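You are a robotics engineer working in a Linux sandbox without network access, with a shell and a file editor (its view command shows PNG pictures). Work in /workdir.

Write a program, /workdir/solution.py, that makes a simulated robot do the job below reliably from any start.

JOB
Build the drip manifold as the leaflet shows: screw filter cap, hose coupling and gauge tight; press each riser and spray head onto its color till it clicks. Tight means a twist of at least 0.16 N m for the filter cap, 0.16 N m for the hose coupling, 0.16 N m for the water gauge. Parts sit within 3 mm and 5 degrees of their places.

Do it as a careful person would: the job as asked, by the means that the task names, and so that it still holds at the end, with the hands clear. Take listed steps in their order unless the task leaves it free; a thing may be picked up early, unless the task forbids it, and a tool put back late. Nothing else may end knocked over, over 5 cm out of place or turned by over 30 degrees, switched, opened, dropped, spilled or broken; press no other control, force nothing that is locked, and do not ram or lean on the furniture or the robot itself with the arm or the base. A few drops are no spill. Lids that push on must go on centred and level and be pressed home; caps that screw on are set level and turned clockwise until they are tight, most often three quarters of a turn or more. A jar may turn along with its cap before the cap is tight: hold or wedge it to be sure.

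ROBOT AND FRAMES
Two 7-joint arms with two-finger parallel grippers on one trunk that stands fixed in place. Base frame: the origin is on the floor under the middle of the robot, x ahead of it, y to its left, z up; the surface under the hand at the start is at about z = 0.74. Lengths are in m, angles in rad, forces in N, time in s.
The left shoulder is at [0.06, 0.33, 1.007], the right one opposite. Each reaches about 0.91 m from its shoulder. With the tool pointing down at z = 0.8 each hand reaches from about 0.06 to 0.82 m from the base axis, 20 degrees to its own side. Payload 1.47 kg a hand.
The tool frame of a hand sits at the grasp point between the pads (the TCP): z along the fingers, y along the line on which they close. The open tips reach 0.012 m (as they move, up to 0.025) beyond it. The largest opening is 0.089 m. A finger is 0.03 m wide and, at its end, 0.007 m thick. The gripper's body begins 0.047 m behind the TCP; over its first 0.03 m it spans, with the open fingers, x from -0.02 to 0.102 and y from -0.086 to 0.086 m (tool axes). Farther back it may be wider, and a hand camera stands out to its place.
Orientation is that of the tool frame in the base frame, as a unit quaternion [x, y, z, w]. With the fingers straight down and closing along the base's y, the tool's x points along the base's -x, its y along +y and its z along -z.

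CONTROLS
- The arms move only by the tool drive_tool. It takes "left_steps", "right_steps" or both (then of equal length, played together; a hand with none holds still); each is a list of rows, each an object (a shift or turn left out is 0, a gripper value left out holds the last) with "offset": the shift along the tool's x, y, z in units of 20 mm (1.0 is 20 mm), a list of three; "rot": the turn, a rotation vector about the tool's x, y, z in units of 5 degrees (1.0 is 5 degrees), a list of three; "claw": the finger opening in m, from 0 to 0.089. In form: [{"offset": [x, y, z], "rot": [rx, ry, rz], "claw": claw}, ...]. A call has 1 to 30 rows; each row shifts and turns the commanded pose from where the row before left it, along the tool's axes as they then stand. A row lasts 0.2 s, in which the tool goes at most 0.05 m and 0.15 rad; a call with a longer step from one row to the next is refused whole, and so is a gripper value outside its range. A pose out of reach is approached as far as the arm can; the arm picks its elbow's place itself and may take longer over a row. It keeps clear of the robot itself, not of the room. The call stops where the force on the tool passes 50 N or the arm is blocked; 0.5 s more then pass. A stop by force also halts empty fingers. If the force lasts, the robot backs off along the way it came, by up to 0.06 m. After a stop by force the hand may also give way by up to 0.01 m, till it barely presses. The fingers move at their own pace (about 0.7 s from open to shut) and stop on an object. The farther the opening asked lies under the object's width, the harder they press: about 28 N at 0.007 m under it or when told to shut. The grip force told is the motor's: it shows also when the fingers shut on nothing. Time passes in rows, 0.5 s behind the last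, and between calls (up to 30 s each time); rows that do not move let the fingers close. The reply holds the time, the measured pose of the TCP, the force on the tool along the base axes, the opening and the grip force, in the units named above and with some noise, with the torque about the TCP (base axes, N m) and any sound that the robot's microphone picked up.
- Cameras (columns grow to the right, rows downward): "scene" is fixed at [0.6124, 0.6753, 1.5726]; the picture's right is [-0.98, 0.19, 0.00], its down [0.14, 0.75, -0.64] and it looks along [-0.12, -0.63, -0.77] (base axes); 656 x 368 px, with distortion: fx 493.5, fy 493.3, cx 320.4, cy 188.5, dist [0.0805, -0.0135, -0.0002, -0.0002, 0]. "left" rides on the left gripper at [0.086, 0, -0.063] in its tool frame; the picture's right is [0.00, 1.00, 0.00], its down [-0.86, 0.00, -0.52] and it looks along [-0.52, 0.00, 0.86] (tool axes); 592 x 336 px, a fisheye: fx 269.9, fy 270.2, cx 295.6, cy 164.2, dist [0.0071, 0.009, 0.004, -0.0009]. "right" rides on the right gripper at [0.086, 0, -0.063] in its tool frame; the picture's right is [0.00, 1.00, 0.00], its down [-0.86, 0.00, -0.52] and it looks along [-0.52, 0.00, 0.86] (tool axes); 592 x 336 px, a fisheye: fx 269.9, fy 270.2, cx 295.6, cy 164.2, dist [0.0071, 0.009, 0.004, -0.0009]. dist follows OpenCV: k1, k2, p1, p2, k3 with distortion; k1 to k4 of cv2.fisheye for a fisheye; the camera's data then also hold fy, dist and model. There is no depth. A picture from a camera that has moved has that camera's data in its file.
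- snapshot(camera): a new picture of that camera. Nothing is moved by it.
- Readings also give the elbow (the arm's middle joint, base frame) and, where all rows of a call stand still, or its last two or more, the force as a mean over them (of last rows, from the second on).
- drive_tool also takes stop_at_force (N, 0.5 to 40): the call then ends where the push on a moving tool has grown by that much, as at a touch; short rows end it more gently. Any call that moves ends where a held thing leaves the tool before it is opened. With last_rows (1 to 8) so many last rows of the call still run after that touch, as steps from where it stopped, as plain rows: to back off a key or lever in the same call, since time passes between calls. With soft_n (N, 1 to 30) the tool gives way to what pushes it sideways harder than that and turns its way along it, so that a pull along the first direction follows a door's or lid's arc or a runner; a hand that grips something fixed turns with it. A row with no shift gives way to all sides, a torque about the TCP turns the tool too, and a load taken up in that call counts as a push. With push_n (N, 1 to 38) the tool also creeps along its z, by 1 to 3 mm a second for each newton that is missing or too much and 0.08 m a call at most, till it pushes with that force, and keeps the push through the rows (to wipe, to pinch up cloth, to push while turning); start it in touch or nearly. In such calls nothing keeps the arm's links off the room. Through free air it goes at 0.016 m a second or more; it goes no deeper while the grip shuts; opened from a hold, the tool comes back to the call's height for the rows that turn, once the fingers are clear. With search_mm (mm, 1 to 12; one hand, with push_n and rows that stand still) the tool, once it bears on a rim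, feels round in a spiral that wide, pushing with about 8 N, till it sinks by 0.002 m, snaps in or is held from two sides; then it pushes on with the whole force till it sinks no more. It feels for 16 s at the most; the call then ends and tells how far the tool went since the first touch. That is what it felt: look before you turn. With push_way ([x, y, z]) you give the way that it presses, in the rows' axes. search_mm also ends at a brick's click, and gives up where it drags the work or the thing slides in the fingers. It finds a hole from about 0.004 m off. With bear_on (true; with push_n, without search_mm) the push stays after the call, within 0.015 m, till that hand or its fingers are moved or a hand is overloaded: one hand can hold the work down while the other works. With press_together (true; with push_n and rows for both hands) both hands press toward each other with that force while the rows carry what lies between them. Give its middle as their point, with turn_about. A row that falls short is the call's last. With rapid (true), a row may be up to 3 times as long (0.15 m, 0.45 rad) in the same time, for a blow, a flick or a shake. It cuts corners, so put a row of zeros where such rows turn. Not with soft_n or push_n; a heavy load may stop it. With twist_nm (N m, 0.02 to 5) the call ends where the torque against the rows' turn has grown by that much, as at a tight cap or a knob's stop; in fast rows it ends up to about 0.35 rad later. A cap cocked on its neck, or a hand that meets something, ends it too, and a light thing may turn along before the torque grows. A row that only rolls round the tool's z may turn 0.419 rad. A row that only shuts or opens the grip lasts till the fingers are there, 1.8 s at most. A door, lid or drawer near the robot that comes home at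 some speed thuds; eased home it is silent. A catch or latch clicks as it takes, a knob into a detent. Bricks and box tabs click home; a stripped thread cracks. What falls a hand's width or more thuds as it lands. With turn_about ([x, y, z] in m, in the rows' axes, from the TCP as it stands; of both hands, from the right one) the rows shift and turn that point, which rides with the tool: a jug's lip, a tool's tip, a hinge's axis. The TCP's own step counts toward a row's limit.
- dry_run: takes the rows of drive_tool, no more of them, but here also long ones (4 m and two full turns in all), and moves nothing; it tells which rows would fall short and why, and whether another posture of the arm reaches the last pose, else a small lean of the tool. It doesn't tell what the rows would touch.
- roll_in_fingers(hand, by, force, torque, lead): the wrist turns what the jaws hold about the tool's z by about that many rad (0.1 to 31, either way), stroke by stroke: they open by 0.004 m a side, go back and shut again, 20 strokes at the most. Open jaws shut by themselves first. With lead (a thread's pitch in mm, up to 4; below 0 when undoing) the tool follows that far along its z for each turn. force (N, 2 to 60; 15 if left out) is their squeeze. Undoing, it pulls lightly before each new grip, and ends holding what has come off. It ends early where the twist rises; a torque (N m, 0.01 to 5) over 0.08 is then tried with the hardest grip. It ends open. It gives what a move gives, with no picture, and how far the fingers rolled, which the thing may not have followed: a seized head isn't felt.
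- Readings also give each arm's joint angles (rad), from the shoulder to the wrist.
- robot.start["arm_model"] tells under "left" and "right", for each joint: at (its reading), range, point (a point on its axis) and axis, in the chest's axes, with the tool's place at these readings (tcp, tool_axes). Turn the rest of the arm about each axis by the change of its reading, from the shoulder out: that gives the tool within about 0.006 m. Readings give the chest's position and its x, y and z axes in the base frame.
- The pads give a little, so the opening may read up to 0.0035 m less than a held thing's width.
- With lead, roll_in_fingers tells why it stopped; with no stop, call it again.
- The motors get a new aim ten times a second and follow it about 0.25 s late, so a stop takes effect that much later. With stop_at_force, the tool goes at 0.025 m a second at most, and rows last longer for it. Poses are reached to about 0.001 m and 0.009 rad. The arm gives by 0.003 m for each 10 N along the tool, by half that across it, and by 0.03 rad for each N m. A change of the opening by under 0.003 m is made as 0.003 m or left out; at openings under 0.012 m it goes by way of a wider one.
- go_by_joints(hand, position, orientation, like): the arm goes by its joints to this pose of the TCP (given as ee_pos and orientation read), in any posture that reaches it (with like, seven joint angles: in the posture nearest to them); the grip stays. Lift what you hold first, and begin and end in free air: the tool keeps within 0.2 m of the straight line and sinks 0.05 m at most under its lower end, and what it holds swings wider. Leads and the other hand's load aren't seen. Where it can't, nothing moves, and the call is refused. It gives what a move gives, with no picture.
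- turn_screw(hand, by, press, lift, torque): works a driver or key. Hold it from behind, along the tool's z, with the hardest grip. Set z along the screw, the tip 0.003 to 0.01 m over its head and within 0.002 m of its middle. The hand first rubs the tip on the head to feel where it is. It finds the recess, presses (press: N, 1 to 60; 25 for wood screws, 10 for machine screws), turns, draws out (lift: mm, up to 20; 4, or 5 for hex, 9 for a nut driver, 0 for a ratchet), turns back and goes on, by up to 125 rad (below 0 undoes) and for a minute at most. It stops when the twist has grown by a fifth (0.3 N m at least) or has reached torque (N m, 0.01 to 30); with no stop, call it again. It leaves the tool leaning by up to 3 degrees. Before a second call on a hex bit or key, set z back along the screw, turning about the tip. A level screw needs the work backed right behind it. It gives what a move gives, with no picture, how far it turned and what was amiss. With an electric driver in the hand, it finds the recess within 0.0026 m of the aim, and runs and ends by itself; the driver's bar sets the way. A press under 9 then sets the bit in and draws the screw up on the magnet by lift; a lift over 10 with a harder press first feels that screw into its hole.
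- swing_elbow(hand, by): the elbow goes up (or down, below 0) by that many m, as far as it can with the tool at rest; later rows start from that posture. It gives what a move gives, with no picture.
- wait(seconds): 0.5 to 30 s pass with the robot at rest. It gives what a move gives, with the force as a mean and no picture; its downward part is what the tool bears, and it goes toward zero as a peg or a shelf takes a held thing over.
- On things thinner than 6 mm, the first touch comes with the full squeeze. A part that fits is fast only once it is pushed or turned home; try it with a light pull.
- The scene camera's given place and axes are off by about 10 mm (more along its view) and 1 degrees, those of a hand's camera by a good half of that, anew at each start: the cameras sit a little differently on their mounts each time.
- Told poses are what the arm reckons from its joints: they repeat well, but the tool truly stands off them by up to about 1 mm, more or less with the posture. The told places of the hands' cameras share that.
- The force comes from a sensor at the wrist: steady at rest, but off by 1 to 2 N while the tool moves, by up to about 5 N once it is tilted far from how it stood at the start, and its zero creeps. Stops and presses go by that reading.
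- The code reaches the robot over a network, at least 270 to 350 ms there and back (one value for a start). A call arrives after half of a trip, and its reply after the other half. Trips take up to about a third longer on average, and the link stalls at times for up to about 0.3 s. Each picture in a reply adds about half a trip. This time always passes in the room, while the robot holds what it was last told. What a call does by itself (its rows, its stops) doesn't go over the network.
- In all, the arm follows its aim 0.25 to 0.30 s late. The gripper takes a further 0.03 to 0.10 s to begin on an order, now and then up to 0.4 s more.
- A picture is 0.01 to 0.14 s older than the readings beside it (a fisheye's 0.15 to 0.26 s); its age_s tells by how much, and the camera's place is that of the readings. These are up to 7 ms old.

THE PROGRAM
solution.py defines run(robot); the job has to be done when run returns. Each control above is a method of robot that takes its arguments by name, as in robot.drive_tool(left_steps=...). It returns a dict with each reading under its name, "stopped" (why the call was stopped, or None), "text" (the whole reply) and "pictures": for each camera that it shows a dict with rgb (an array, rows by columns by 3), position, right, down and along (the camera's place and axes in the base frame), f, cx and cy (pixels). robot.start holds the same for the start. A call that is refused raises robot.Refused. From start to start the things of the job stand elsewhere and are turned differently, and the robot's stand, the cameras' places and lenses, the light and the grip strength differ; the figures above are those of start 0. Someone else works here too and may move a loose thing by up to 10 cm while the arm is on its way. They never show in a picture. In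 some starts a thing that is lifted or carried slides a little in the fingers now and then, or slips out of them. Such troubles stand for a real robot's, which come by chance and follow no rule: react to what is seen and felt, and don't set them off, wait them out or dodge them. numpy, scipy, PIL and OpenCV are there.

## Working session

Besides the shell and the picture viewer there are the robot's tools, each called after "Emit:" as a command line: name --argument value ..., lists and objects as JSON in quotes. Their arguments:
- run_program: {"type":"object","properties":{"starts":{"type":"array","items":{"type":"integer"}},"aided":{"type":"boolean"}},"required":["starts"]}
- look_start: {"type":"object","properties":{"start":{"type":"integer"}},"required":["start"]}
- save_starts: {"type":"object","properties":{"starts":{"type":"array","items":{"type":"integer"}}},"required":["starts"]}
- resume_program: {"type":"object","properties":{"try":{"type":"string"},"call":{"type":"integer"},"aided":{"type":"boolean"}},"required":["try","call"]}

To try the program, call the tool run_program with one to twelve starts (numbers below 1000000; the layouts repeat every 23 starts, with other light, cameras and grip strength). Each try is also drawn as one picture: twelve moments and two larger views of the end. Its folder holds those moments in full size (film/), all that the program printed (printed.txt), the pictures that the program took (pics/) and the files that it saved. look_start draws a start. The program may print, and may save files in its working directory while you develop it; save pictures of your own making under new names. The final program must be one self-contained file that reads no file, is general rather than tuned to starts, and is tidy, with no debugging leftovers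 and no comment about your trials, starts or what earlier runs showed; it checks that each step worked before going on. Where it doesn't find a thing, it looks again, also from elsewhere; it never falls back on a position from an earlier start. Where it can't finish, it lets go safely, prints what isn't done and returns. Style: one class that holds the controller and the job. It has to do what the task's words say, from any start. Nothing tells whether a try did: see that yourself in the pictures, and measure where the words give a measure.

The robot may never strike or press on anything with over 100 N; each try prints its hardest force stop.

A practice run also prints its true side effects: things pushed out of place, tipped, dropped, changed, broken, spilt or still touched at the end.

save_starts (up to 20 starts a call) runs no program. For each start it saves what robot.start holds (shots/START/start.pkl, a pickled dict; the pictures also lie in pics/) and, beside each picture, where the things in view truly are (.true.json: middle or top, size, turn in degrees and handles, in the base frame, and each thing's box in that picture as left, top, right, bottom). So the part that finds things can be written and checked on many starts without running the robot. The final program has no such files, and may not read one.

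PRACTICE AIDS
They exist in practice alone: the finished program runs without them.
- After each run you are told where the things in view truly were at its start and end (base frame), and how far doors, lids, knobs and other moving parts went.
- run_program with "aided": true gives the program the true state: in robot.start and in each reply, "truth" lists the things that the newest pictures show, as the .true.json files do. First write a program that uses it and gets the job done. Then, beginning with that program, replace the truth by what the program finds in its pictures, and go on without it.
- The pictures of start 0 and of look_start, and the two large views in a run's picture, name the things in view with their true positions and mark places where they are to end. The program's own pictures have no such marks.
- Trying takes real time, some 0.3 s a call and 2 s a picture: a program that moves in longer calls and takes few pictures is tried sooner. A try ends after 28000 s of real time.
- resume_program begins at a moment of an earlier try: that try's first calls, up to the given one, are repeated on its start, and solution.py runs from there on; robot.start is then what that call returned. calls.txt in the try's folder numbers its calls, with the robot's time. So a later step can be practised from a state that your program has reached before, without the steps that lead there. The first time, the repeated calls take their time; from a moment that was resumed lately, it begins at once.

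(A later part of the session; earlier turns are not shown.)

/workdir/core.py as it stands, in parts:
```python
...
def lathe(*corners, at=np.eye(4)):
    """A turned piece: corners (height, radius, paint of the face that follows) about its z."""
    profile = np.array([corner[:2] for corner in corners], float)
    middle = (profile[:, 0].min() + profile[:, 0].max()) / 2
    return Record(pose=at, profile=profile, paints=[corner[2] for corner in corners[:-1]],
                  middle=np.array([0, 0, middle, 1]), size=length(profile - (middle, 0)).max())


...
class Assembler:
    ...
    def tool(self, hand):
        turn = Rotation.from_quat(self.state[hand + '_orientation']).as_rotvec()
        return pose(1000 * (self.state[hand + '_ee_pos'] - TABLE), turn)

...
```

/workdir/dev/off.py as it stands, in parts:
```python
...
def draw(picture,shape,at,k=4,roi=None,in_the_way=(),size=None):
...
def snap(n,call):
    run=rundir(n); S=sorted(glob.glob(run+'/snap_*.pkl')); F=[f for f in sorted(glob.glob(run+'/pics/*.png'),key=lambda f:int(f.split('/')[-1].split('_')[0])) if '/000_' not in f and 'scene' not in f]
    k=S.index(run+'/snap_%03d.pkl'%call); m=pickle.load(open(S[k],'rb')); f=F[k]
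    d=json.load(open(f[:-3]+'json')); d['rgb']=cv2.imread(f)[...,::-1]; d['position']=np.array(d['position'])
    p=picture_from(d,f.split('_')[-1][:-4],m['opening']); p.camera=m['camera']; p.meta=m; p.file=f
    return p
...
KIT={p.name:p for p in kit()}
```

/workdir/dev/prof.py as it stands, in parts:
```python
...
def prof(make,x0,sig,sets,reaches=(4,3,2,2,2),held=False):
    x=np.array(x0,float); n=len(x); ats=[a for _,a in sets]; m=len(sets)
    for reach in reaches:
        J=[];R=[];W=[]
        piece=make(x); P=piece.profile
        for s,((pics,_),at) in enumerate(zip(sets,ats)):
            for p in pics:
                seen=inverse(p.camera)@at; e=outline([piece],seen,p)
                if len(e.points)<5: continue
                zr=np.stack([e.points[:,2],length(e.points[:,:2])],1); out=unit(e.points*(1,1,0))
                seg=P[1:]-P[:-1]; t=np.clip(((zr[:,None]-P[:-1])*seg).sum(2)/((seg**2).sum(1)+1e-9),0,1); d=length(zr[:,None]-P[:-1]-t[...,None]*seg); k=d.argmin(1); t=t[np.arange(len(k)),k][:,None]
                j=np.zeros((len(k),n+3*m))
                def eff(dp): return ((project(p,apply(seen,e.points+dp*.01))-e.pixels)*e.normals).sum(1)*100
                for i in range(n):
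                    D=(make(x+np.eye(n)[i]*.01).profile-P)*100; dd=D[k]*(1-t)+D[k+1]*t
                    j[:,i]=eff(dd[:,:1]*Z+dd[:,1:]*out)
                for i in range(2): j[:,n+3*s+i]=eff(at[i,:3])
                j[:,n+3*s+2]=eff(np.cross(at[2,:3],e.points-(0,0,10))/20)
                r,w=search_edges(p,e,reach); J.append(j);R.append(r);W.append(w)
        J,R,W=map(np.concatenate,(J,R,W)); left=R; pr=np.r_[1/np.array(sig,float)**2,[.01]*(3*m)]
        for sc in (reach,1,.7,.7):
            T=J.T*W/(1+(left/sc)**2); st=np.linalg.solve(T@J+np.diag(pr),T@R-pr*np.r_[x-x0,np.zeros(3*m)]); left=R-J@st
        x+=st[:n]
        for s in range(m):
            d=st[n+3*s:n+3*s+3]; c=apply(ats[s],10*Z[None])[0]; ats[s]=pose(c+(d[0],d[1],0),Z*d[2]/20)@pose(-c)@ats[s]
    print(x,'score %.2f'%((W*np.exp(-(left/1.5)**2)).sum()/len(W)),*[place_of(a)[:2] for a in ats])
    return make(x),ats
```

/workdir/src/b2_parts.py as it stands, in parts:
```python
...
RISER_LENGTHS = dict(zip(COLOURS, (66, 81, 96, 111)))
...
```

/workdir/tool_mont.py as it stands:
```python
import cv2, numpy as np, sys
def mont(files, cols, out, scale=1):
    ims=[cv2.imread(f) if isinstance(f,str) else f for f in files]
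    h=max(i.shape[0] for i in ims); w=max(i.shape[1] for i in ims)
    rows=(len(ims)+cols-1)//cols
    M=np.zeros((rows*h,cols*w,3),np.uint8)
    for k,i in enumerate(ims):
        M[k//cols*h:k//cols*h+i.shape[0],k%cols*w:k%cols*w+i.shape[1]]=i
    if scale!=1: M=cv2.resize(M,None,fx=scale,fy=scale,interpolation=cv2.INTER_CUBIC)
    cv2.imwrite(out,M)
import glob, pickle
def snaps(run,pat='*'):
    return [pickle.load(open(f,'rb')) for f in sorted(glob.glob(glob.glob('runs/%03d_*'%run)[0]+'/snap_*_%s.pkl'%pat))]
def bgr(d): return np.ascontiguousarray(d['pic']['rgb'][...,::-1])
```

```bash
cd /workdir && ./lg 020 270 301; echo; ./lg 020 406 425; echo; ./lg 020 476 494; ./lg 020 532 539
```

```text
270 l 4 t 538.0 [608.1 -35.9 163.] F [-0.3 -0.4 -0.3] w 0.0
== yellow riser loose call 270 t 538.0 cpu 2
 pick right slant 0 direct True clutter True z [0. 0. -1.] [0.4 0.43 -0.32 1.76 0.16 0.98 -0.22]
272 l 27 t 545.0 [288.3 477.9 330.3] F [-0.2 -0.4 -0.1] w 0.0 q [-0.26 -0.73 -0.21 2.35 -0.14 1.52 -1.98] 
274 r 15 t 549.5 [623.7 -259.2 137.1] F [-0.7 -0.2 -0.7] w 88.8 q [0.56 0.46 -0.5 1.75 0.26 0.99 -0.28] 
275 r 1 t 551.2 [624.1 -259.9 137.3] F [-0.5 -0.2 -0.9] w 22.7
276 TRUE man [609. 3.] -88.0 TRUE part [623. -260. 47.] -85.0 0
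 confirm 0.73 [624.49 -259.02 47.5] moved [1.36 -0.07 0.] axis [0. 0. 1.] 1.0
277 r 6 {'saf': 5} t 554.5 [624. -260.1 96.1] F [-0.5 0.1 -0.8] w 22.7
278 TRUE man [609. 3.] -88.0 TRUE part [623. -260. 47.] -85.0 0
 confirm 0.59 [624.86 -259.16 47.5] moved [0.37 -0.14 0.] axis [0. 0. 1.] 1.0
279 r 4 {'saf': 5} t 557.3 [624. -259.3 72.4] F [-0.2 0.5 -0.7] w 22.7
280 r 1 t 558.5 [624. -259.4 72.7] F [-0.3 0.6 -0.6] w 12.9
281 TRUE man [609. 3.] -88.0 TRUE part [623. -260. 48.] -85.0 0
282 r 4 t 560.8 [624.5 -258.9 127.8] F [-0.9 0.2 -1.1] w 12.9
== yellow riser held call 282 t 560.8 cpu 3
284 r 11 t 564.5 [610.1 -73.5 151.1] F [-0.6 0.2 -0.6] w 12.9 q [0.65 0.55 -0.28 1.54 0.17 1.08 -0.74] 
285 TRUE man [609. 3.] -88.0 TRUE part [610. -75. 126.] -34.0 0
 hold 0.52 [-0.48 -0.17 0.18] -2.4 true-old [-2.61 0.03 0.13] tilt 0 0
 refit_manifold 0.60 [-0.63 0.24 0. 0.04] at [609.72 4.2] -88.27
286 r 4 t 566.8 [611.5 -73.8 130.7] F [-0.7 0.6 -0.9] w 12.9
287 TRUE man [609. 3.] -88.0 TRUE part [611. -75. 106.] -34.0 0
 hold 0.41 [0.34 -0.25 -1.86] 5.2 SLID true-old [-2.32 -0.14 -0.23] tilt 0 0
 refit_manifold 0.59 [-0.09 -0.42 0. 0.07] at [609.3 4.28] -88.20
288 r 2 t 569.0 [611.9 -72.2 128.4] F [-0.6 -0.2 -0.9] w 12.9
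289 r 6 {'push_n': 4.1} t 571.1 [611.9 -71.9 127.2] F [-0.5 0.1 3.3] w 12.9
 foot [0.74 -0.62 2.35] tilt 0.3
290 r 6 {'push_n': 10.1} t 573.2 [612.3 -71.8 127.1] F [-0.8 -0.2 8.8] w 12.9
 foot [0.66 -0.5 2.25] tilt 0.5
291 r 2 t 574.5 [610.2 -72.8 127.4] F [-0.5 0.5 -1.] w 12.9
292 TRUE man [609. 3.] -88.0 TRUE part [608. -76. 103.] -34.0 6
 hold 0.42 [-2.53 0.09 3.87] -6.7 SLID true-old [-2.98 -0.36 1.57] tilt 1 6
 refit_manifold 0.58 [0.04 0.43 0. -0.07] at [609.73 4.25] -88.27
293 r 2 t 576.5 [613.6 -71.9 133.5] F [-0.6 0.1 -0.8] w 12.9
294 r 6 {'push_n': 4.2} t 578.6 [614.1 -72. 127.4] F [-0.9 -0.2 3.6] w 12.9
 foot [0.57 1.97 -1.41] tilt 0.2
295 r 6 {'push_n': 10.2} t 580.8 [614.2 -71.9 127.4] F [-2.2 -0.8 9.9] w 12.9
 foot [0.54 1.95 -1.41] tilt 0.1
296 r 1 t 582.6 [614. -72.1 127.3] F [-0.6 -0.3 -0.7] w 22.4
297 r 4 t 584.3 [612. -72.8 164.7] F [-0.5 -0.4 -0.1] w 22.4
== yellow riser set call 297 t 584.3 cpu 3
299 r 2 t 586.2 [612.3 -73.4 200.1] F [-0.6 0.1 -0.7] w 22.4
300 r 1 t 587.5 [612.2 -73.2 199.7] F [-0.4 -0.1 -0.5] w 39.5
301 TRUE man [609. 3.] -88.0 TRUE part [484. -9. 8.] 144.0 93
 refit_manifold 0.61 [-0.12 -0.05 0. -0.03] at [609.67 4.37] -88.30
Setback: the yellow riser is not on its port.

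406 r 4 t 762.2 [439.2 39.4 83.4] F [-0.5 -0.1 -0.4] w 16.8
== red spray head held call 406 t 762.2 cpu 7
408 r 21 t 767.9 [593.2 -25.7 148.3] F [-0.7 0.5 -0.5] w 16.8 q [1.33 0.74 -0.53 1.85 -1.43 1.13 2.5] 
409 TRUE man [609. 4.] -88.0 TRUE part [610. -35. 151.] 151.0 0
 hold 0.80 [1.52 0.18 -1.57] 2.3 true-old [0.05 0.3 -0.2] tilt 0 0
 refit_manifold 0.75 [-0.47 -0.6 -0. -0.21] at [609.07 4.53] -88.50
410 r 4 t 770.3 [593.2 -25.7 127.4] F [-0.9 0.3 -0.6] w 16.8
411 TRUE man [609. 4.] -88.0 TRUE part [610. -35. 131.] 152.0 0
 hold 0.73 [1.39 -0. -1.63] 2.2 true-old [0.86 0.05 -0.67] tilt 0 0
 refit_manifold 0.69 [0.08 -0.3 -0.01 0.14] at [608.78 4.44] -88.36
412 r 2 t 772.3 [592.3 -26.6 127.5] F [-1. 0. -0.2] w 16.8
413 r 6 {'push_n': 4.8} t 774.4 [593.5 -27.1 121.] F [-1. 0.2 4.1] w 16.8
 foot [1.24 0.63 -2.53] tilt 0.4
414 r 1 t 776.2 [593.4 -27.1 120.9] F [-0.6 0. -0.5] w 26.9
415 r 4 t 778.0 [592.9 -27.1 163.3] F [-0.4 0.6 -0.2] w 26.9
== red spray head set call 415 t 778.0 cpu 7
417 r 18 t 783.2 [609.9 -35.3 197.] F [-0.9 0.2 -0.3] w 26.9 q [0.68 0.56 -0.26 1.37 0.14 1.22 2.24] 
418 r 1 t 784.4 [609.8 -35.3 196.8] F [-1. 0.3 -0.2] w 40.0
419 TRUE man [609. 4.] -88.0 TRUE part [610. -36. 124.] 152.0 0
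 refit_manifold 0.64 [0.45 0.84 0. -0.] at [609.63 4.01] -88.37
420 r 1 t 786.6 [609.8 -35.3 196.8] F [-1.1 0.3 -0.1] w 0.0
421 r 4 t 788.3 [610.1 -36.1 162.4] F [0. 0.1 -0.3] w 0.0
422 r 6 {'push_n': 7.7} t 790.4 [611.2 -36.4 159.] F [-1.4 -0.7 7.1] w 0.0
423 r 6 {'push_n': 19.7} t 792.5 [611.2 -36.5 156.8] F [-2.4 -0.7 19.] w 0.0
424 r 6 {'push_n': 31.7} t 794.0 [611.2 -36.1 153.] F [-0.1 -0.1 -0.2] w 0.0 q 2.238 ['heard: snap', 'stops so far: 1, the hardest at 50 N', 'stopped in row 3 (right hand): the force on the 
425 r 4 t 795.6 [611.2 -36.4 192.] F [-0.7 0.1 -0.3] w 0.0 q 2.244 ['stops so far: 1, the hardest at 50 N']

476 r 4 t 889.0 [468.6 13.7 81.2] F [-0.4 0.6 -0.7] w 16.5 q -2.665 ['stops so far: 1, the hardest at 50 N']
== green spray head held call 476 t 889.0 cpu 10
478 r 30 t 896.5 [484.5 -48.6 270.2] F [-0.5 0.3 -0.8] w 16.5 q [0.59 0.21 -0.42 1.89 1.01 1.49 -0.4] ['stops so far: 1, the hardest at 50 N']
479 r 20 t 901.4 [609.9 -128.1 177.4] F [-0.2 0.1 -0.2] w 16.5 q [0.3 0.61 -0.41 2. 1.85 1.67 0.6] ['stops so far: 1, the hardest at 50 N']
480 TRUE man [609. 4.] -88.0 TRUE part [613. -111. 181.] -86.0 3
 hold 0.59 [-1.89 0.65 1.81] 0.8 true-old [0.08 0.68 -0.25] tilt 1 3
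 refit_manifold 0.38 [0.05 -0.57 0. -0.27] at [609.47 3.62] -88.43
481 r 4 t 903.8 [611.2 -126.4 168.4] F [-3.4 -0.1 18.2] w 16.5 q 0.576 ['stops so far: 1, the hardest at 50 N']
482 TRUE man [609. 4.] -88.0 TRUE part [615. -110. 173.] -86.0 4
 hold 0.45 [1.19 -0.44 -1.57] 0.7 true-old [-0.38 -0.67 -1.29] tilt 1 4
 refit_manifold 0.45 [-1.3 -0.29 -0.01 0.11] at [609.15 4.91] -88.33
483 r 3 t 906.0 [611.3 -126.3 168.1] F [-3.7 -0.6 37.7] w 16.5 q 0.574 ['stops so far: 1, the hardest at 50 N']
484 r 6 {'push_n': 38.0} t 908.1 [610.6 -126.4 168.3] F [2.1 0.5 36.7] w 16.5 q 0.571 ['stops so far: 1, the hardest at 50 N']
 foot [0.2 2.07 16.33] tilt 1.6
485 r 6 {'push_n': 38.0} t 910.3 [610.6 -126.4 168.3] F [1.9 0. 38.2] w 16.5 q 0.569 ['stops so far: 1, the hardest at 50 N']
 foot [0.21 2.09 16.33] tilt 1.7
486 r 2 t 911.7 [610.2 -126.6 168.4] F [4.8 1.4 26.2] w 16.5 q 0.581 ['stops so far: 1, the hardest at 50 N']
487 TRUE man [609. 4.] -88.0 TRUE part [614. -110. 173.] -85.0 4
 hold 0.48 [-0.49 -0.14 0.2] 0.2 true-old [-0.89 -0.23 -0.9] tilt 1 4
 refit_manifold 0.42 [0.01 0.03 -0.01 -0.05] at [609.17 4.9] -88.38
488 r 3 t 913.9 [611.1 -126.4 168.6] F [-1.6 -1.2 45.1] w 16.5 q 0.578 ['stops so far: 1, the hardest at 50 N']
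489 r 6 {'push_n': 38.0} t 916.0 [610.5 -126.6 169.] F [2. 0.2 38.] w 16.5 q 0.588 ['stops so far: 1, the hardest at 50 N']
 foot [0.3 2.05 17.31] tilt 0.6
490 r 6 {'push_n': 38.0} t 918.1 [610.4 -126.6 169.] F [2. 0.3 38.1] w 16.5 q 0.588 ['stops so far: 1, the hardest at 50 N']
 foot [0.29 1.95 17.31] tilt 0.6
491 r 2 t 919.4 [609.9 -126.7 169.] F [6.8 2. 24.8] w 16.5 q 0.599 ['stops so far: 1, the hardest at 50 N']
492 TRUE man [609. 4.] -88.0 TRUE part [614. -110. 173.] -85.0 3
 hold 0.52 [-2.68 1.38 3.] 3.3 SLID true-old [0.09 -0.08 -0.58] tilt 1 3
 refit_manifold 0.43 [0.43 -0.07 -0.02 -0.16] at [609.11 4.47] -88.54
493 r 3 t 921.5 [610.3 -127.2 169.7] F [-0.6 -0.2 1.9] w 16.5 q 0.546 ['stops so far: 2, the hardest at 52 N', 'stopped in row 3 (right hand): the force on the tool passed its limit at 52 N 
494 r 6 {'push_n': 6.9} t 923.7 [610.5 -127. 169.6] F [-2.5 -0.5 8.2] w 16.5 q 0.541 ['stops so far: 2, the hardest at 52 N']
 foot [-2.5 1.77 21.53] tilt 1.9
532 r 4 t 986.2 [513.7 -61.9 82.1] F [-0.5 0.5 -0.7] w 16.5 q 1.454 ['stops so far: 3, the hardest at 53 N']
== green spray head held call 532 t 986.2 cpu 12
534 r 26 t 992.8 [617.7 -127.9 176.] F [-1.1 0.2 -0.8] w 16.5 q [0.04 0.96 -0.19 1.33 1.43 1.95 0.81] ['stops so far: 3, the hardest at 53 N']
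535 TRUE man [609. 3.] -88.0 TRUE part [612. -110. 181.] -56.0 3
 hold 0.44 [-0.5 -0.4 -0.8] -0.4 SLID true-old [-0.68 0.64 -0.53] tilt 0 3
 refit_manifold 0.38 [0.63 0.54 -0. -0.45] at [609.48 3.8] -88.84
536 r 4 t 995.2 [618. -126.6 174.2] F [-3.9 -3.2 29.6] w 16.5 q 0.796 ['stops so far: 3, the hardest at 53 N']
537 TRUE man [609. 3.] -88.0 TRUE part [613. -109. 179.] -56.0 4
 hold 0.47 [-0.54 -1.25 0.49] 0.3 true-old [-0.44 0.11 -0.22] tilt 1 4
 refit_manifold 0.41 [-0.31 -0.61 0. 0.43] at [608.86 4.1] -88.41
538 r 3 t 997.3 [618.6 -126.2 174.4] F [-2.2 -1.4 1.4] w 16.5 q 0.792 ['stops so far: 4, the hardest at 61 N', 'stopped in row 3 (right hand): the force on the tool passed its limit at 61 N 
539 r 6 {'push_n': 6.4} t 999.5 [618.2 -126.3 174.4] F [0.1 0.2 5.3] w 16.5 q 0.787 ['stops so far: 4, the hardest at 61 N']
 foot [-1.37 2.28 23.14] tilt 1.4
```

```bash
cd /workdir && ls runs/020_start13/snap_* | sed 's/.*snap_//;s/.pkl//' | tr '\n' ' ' | cut -c1-330; cat > /tmp/t2.py <<'E'
exec(open('dev/off.py').read())
ims=[]
for n,c,name in ((20,247,'red riser'),(20,256,'red riser'),(20,276,'yellow riser'),(20,278,'yellow riser'),(20,285,'yellow riser'),(20,351,'green riser'),(20,402,'red spray head'),(20,411,'red spray head'),(20,462,'green spray head')):
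    p=snap(n,c); m=p.meta; part=KIT[name]
    at=p.tool@m['held'][1] if m['held'] else m['parts'][name][1]
    ims.append(draw(p,[part.piece],at,size=420,roi=((0,0,part.top/2),(95 if 'red' in name else 60) if 'riser' in name else 45)))
mont(ims,3,'v/a.png')
E
./py /tmp/t2.py
```

```text
187 189 192 196 198 207 245 247 250 254 256 265 276 278 281 285 287 292 301 304 310 312 315 320 322 330 342 344 347 351 353 362 371 373 376 380 382 390 400 402 405 409 411 419 431 433 436 440 442 450 462 466 470 472 475 480 482 487 492 497 502 507 512 526 528 531 535 537 542 547 552 557 562 567 581 583 587 591 593 596 600 602 60
```

View /workdir/v/a.png

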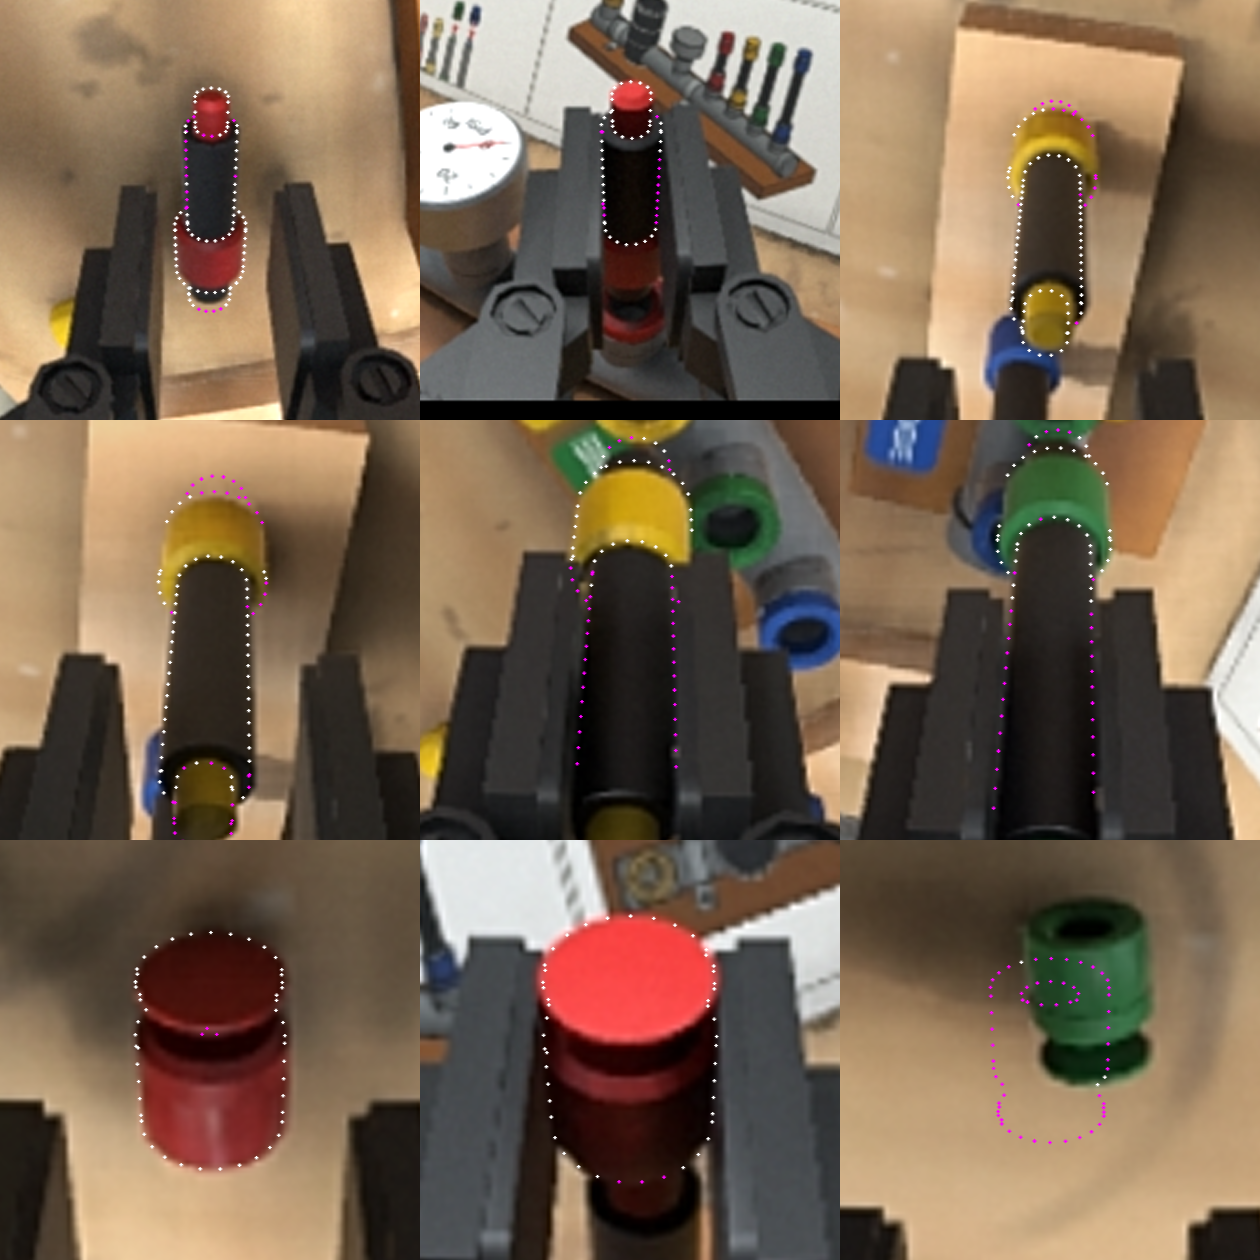

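```bash
cd /workdir && cat > /tmp/t3.py <<'E'
exec(open('dev/off.py').read()); exec(open('dev/prof.py').read().replace("piece=make(x); P=piece.profile","pass").replace("            for p in pics:","            piece=make(x,s); P=piece.profile\n            for p in pics:").replace("make(x+np.eye(n)[i]*.01)","make(x+np.eye(n)[i]*.01,s)").replace("return make(x),ats","return [make(x,s) for s in range(m)],ats"))
def S(n,cs,name): P=[snap(n,c) for c in cs]; return P,P[-1].meta['parts'][name][1]
C=['red','yellow','yellow','green','blue']
sets=[S(20,cs,c+' riser') for cs,c in zip(((245,247,250),(310,312,315),(276,278,281),(342,344,347),(371,373,376)),C)]
def mk(x,s):
    c=C[s]; top=RISER_LENGTHS[c]
    return lathe((x[8],0,'black'),(x[8],x[0],'black'),(x[1],x[0],c),(x[1],x[2],c),(x[3],x[2],c),(x[3],x[4],'black'),(top-x[5],x[4],'black'),(top-x[5],x[6],c),(top-x[7],x[6],c),(top-x[7],0))
pieces,ats=prof(mk,[5.3,14,9,28,6.1,9,3.7,0,0],[1,3,1,3,1,2,1,.3,2],sets,(6,4,3,2,2,2))
ims=[]
for s,k in ((0,0),(0,1),(1,0),(1,1),(2,0),(2,1)):
    part=KIT[C[s]+' riser']; ims.append(draw(sets[s][0][k],[pieces[s]],ats[s],size=600))
mont(ims,3,'v/a.png',.72)
E
./py /tmp/t3.py; grep -E "^(245|310|276|342|371) " runs/020_start13/log.txt | cut -c40-
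```

```text
[ 5.41 13.58  8.71 28.5   6.23  8.22  4.    0.58  3.23] score 0.62 [ 510.12 -178.15] [507.19  26.12] [ 624.31 -259.19] [ 461.06 -273.85] [ 568.95 -263.4 ]
-88.0 TRUE part [ 517. -145.    8.] 145.0 95
 -88.0 TRUE part [ 623. -260.   47.] -85.0 0
-88.0 TRUE part [484.  -9.   8.] 144.0 93
 -88.0 TRUE part [ 461. -275.   55.] -85.0 0
 -88.0 TRUE part [ 569. -265.   62.] -85.0 0
```

View /workdir/v/a.png

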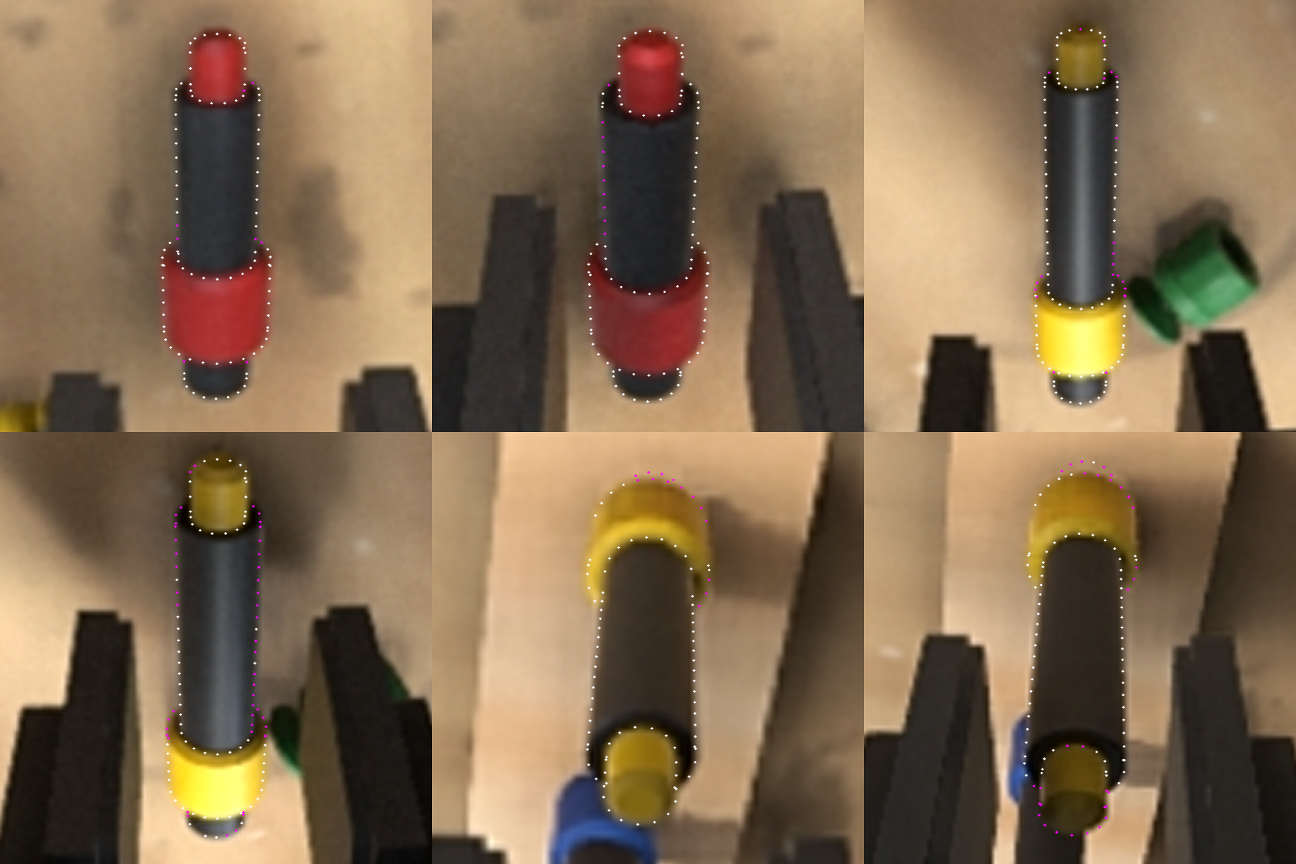

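```bash
cd /workdir && sed -i 's/piece=make(x); P=piece.profile/pass/; s/^            for p in pics:/            piece=make(x,s); P=piece.profile\n            for p in pics:/; s/make(x+np.eye(n)\[i\]\*.01)/make(x+np.eye(n)[i]*.01,s)/; s/return make(x),ats/return [make(x,s) for s in range(m)],ats/' dev/prof.py && cat > /tmp/t3.py <<'E'
exec(open('dev/off.py').read()); exec(open('dev/prof.py').read())
def S(n,cs,name,at=None): P=[snap(n,c) for c in cs]; return P,P[-1].meta['parts'][name][1]
C=['red','yellow','yellow','green','blue']
sets=[S(20,cs,c+' riser') for cs,c in zip(((245,247,250),(310,312,315),(276,278,281),(342,344,347),(371,373,376)),C)]
def mk(x,s):
    c=C[s]; top=RISER_LENGTHS[c]; st='black' if s<2 else 'unknown'
    return lathe((x[8],0,st),(x[8],x[0]-x[11],st),(x[8]+x[11],x[0],st),(x[1],x[0],c),(x[1],x[2]-x[9],c),(x[1]+x[9],x[2],c),(x[3]-x[9],x[2],c),(x[3],x[2]-x[9],c),(x[3],x[4],'black'),(top-x[5]-x[12],x[4],'black'),(top-x[5],x[4]-x[12],'black'),(top-x[5],x[6],c),(top-x[7]-x[10],x[6],c),(top-x[7],x[6]-x[10],c),(top-x[7],0))
pieces,ats=prof(mk,[5.4,12.5,9,28.5,6.2,8.2,4,0,1.5,1,1,1,.7],[1,3,1,3,1,2,1,.2,2,.5,.5,.5,.5],sets,(6,4,3,2,2,2))
ims=[]
for s,k in ((0,1),(1,0),(2,1),(3,1)):
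    ims.append(draw(sets[s][0][k],[pieces[s]],ats[s],size=600))
C=['red','yellow','green','green']
sets=[S(20,cs,c+' spray head') for cs,c in zip(((400,402,405),(431,433,436),(470,472,475),(526,528,531)),C)]
def mk(x,s):
    c=C[s]
    return lathe((9,0,'black'),(9,x[0],'black'),(1.5,x[0],c),(0,5.5,c),(0,x[1]-x[6],c),(x[6],x[1],c),(x[2],x[1],c),(x[3],x[7],c),(x[3],2.3,'black'),(17.5,2.3,c),(x[4],x[5],c),(x[8],x[5],c),(x[8],0))
pieces,ats=prof(mk,[4,8.2,13.2,14.7,20.3,7.8,.5,6.7,21],[.5,.5,1,1,.5,.5,.5,.5,.5],sets,(4,3,2,2,2))
for s,k in ((0,1),(1,1),(2,0),(2,1),(3,1)):
    ims.append(draw(sets[s][0][k],[pieces[s]],ats[s],size=600))
mont(ims,3,'v/a.png',.66)
E
./py /tmp/t3.py
```

```text
[ 5.59 12.18  8.78 28.11  6.26  8.63  4.05  0.06  1.85  0.85  1.22  0.82  0.01] score 0.65 [ 510.26 -177.59] [506.92  25.63] [ 623.97 -259.26] [ 461.37 -274.07] [ 569.03 -263.74]
[ 3.97  8.34 13.65 14.7  20.55  8.    0.26  6.7  20.6 ] score 0.62 [440.4   47.16] [ 459.3  -191.84] [462.62  13.03] [517.03 -66.41]
```

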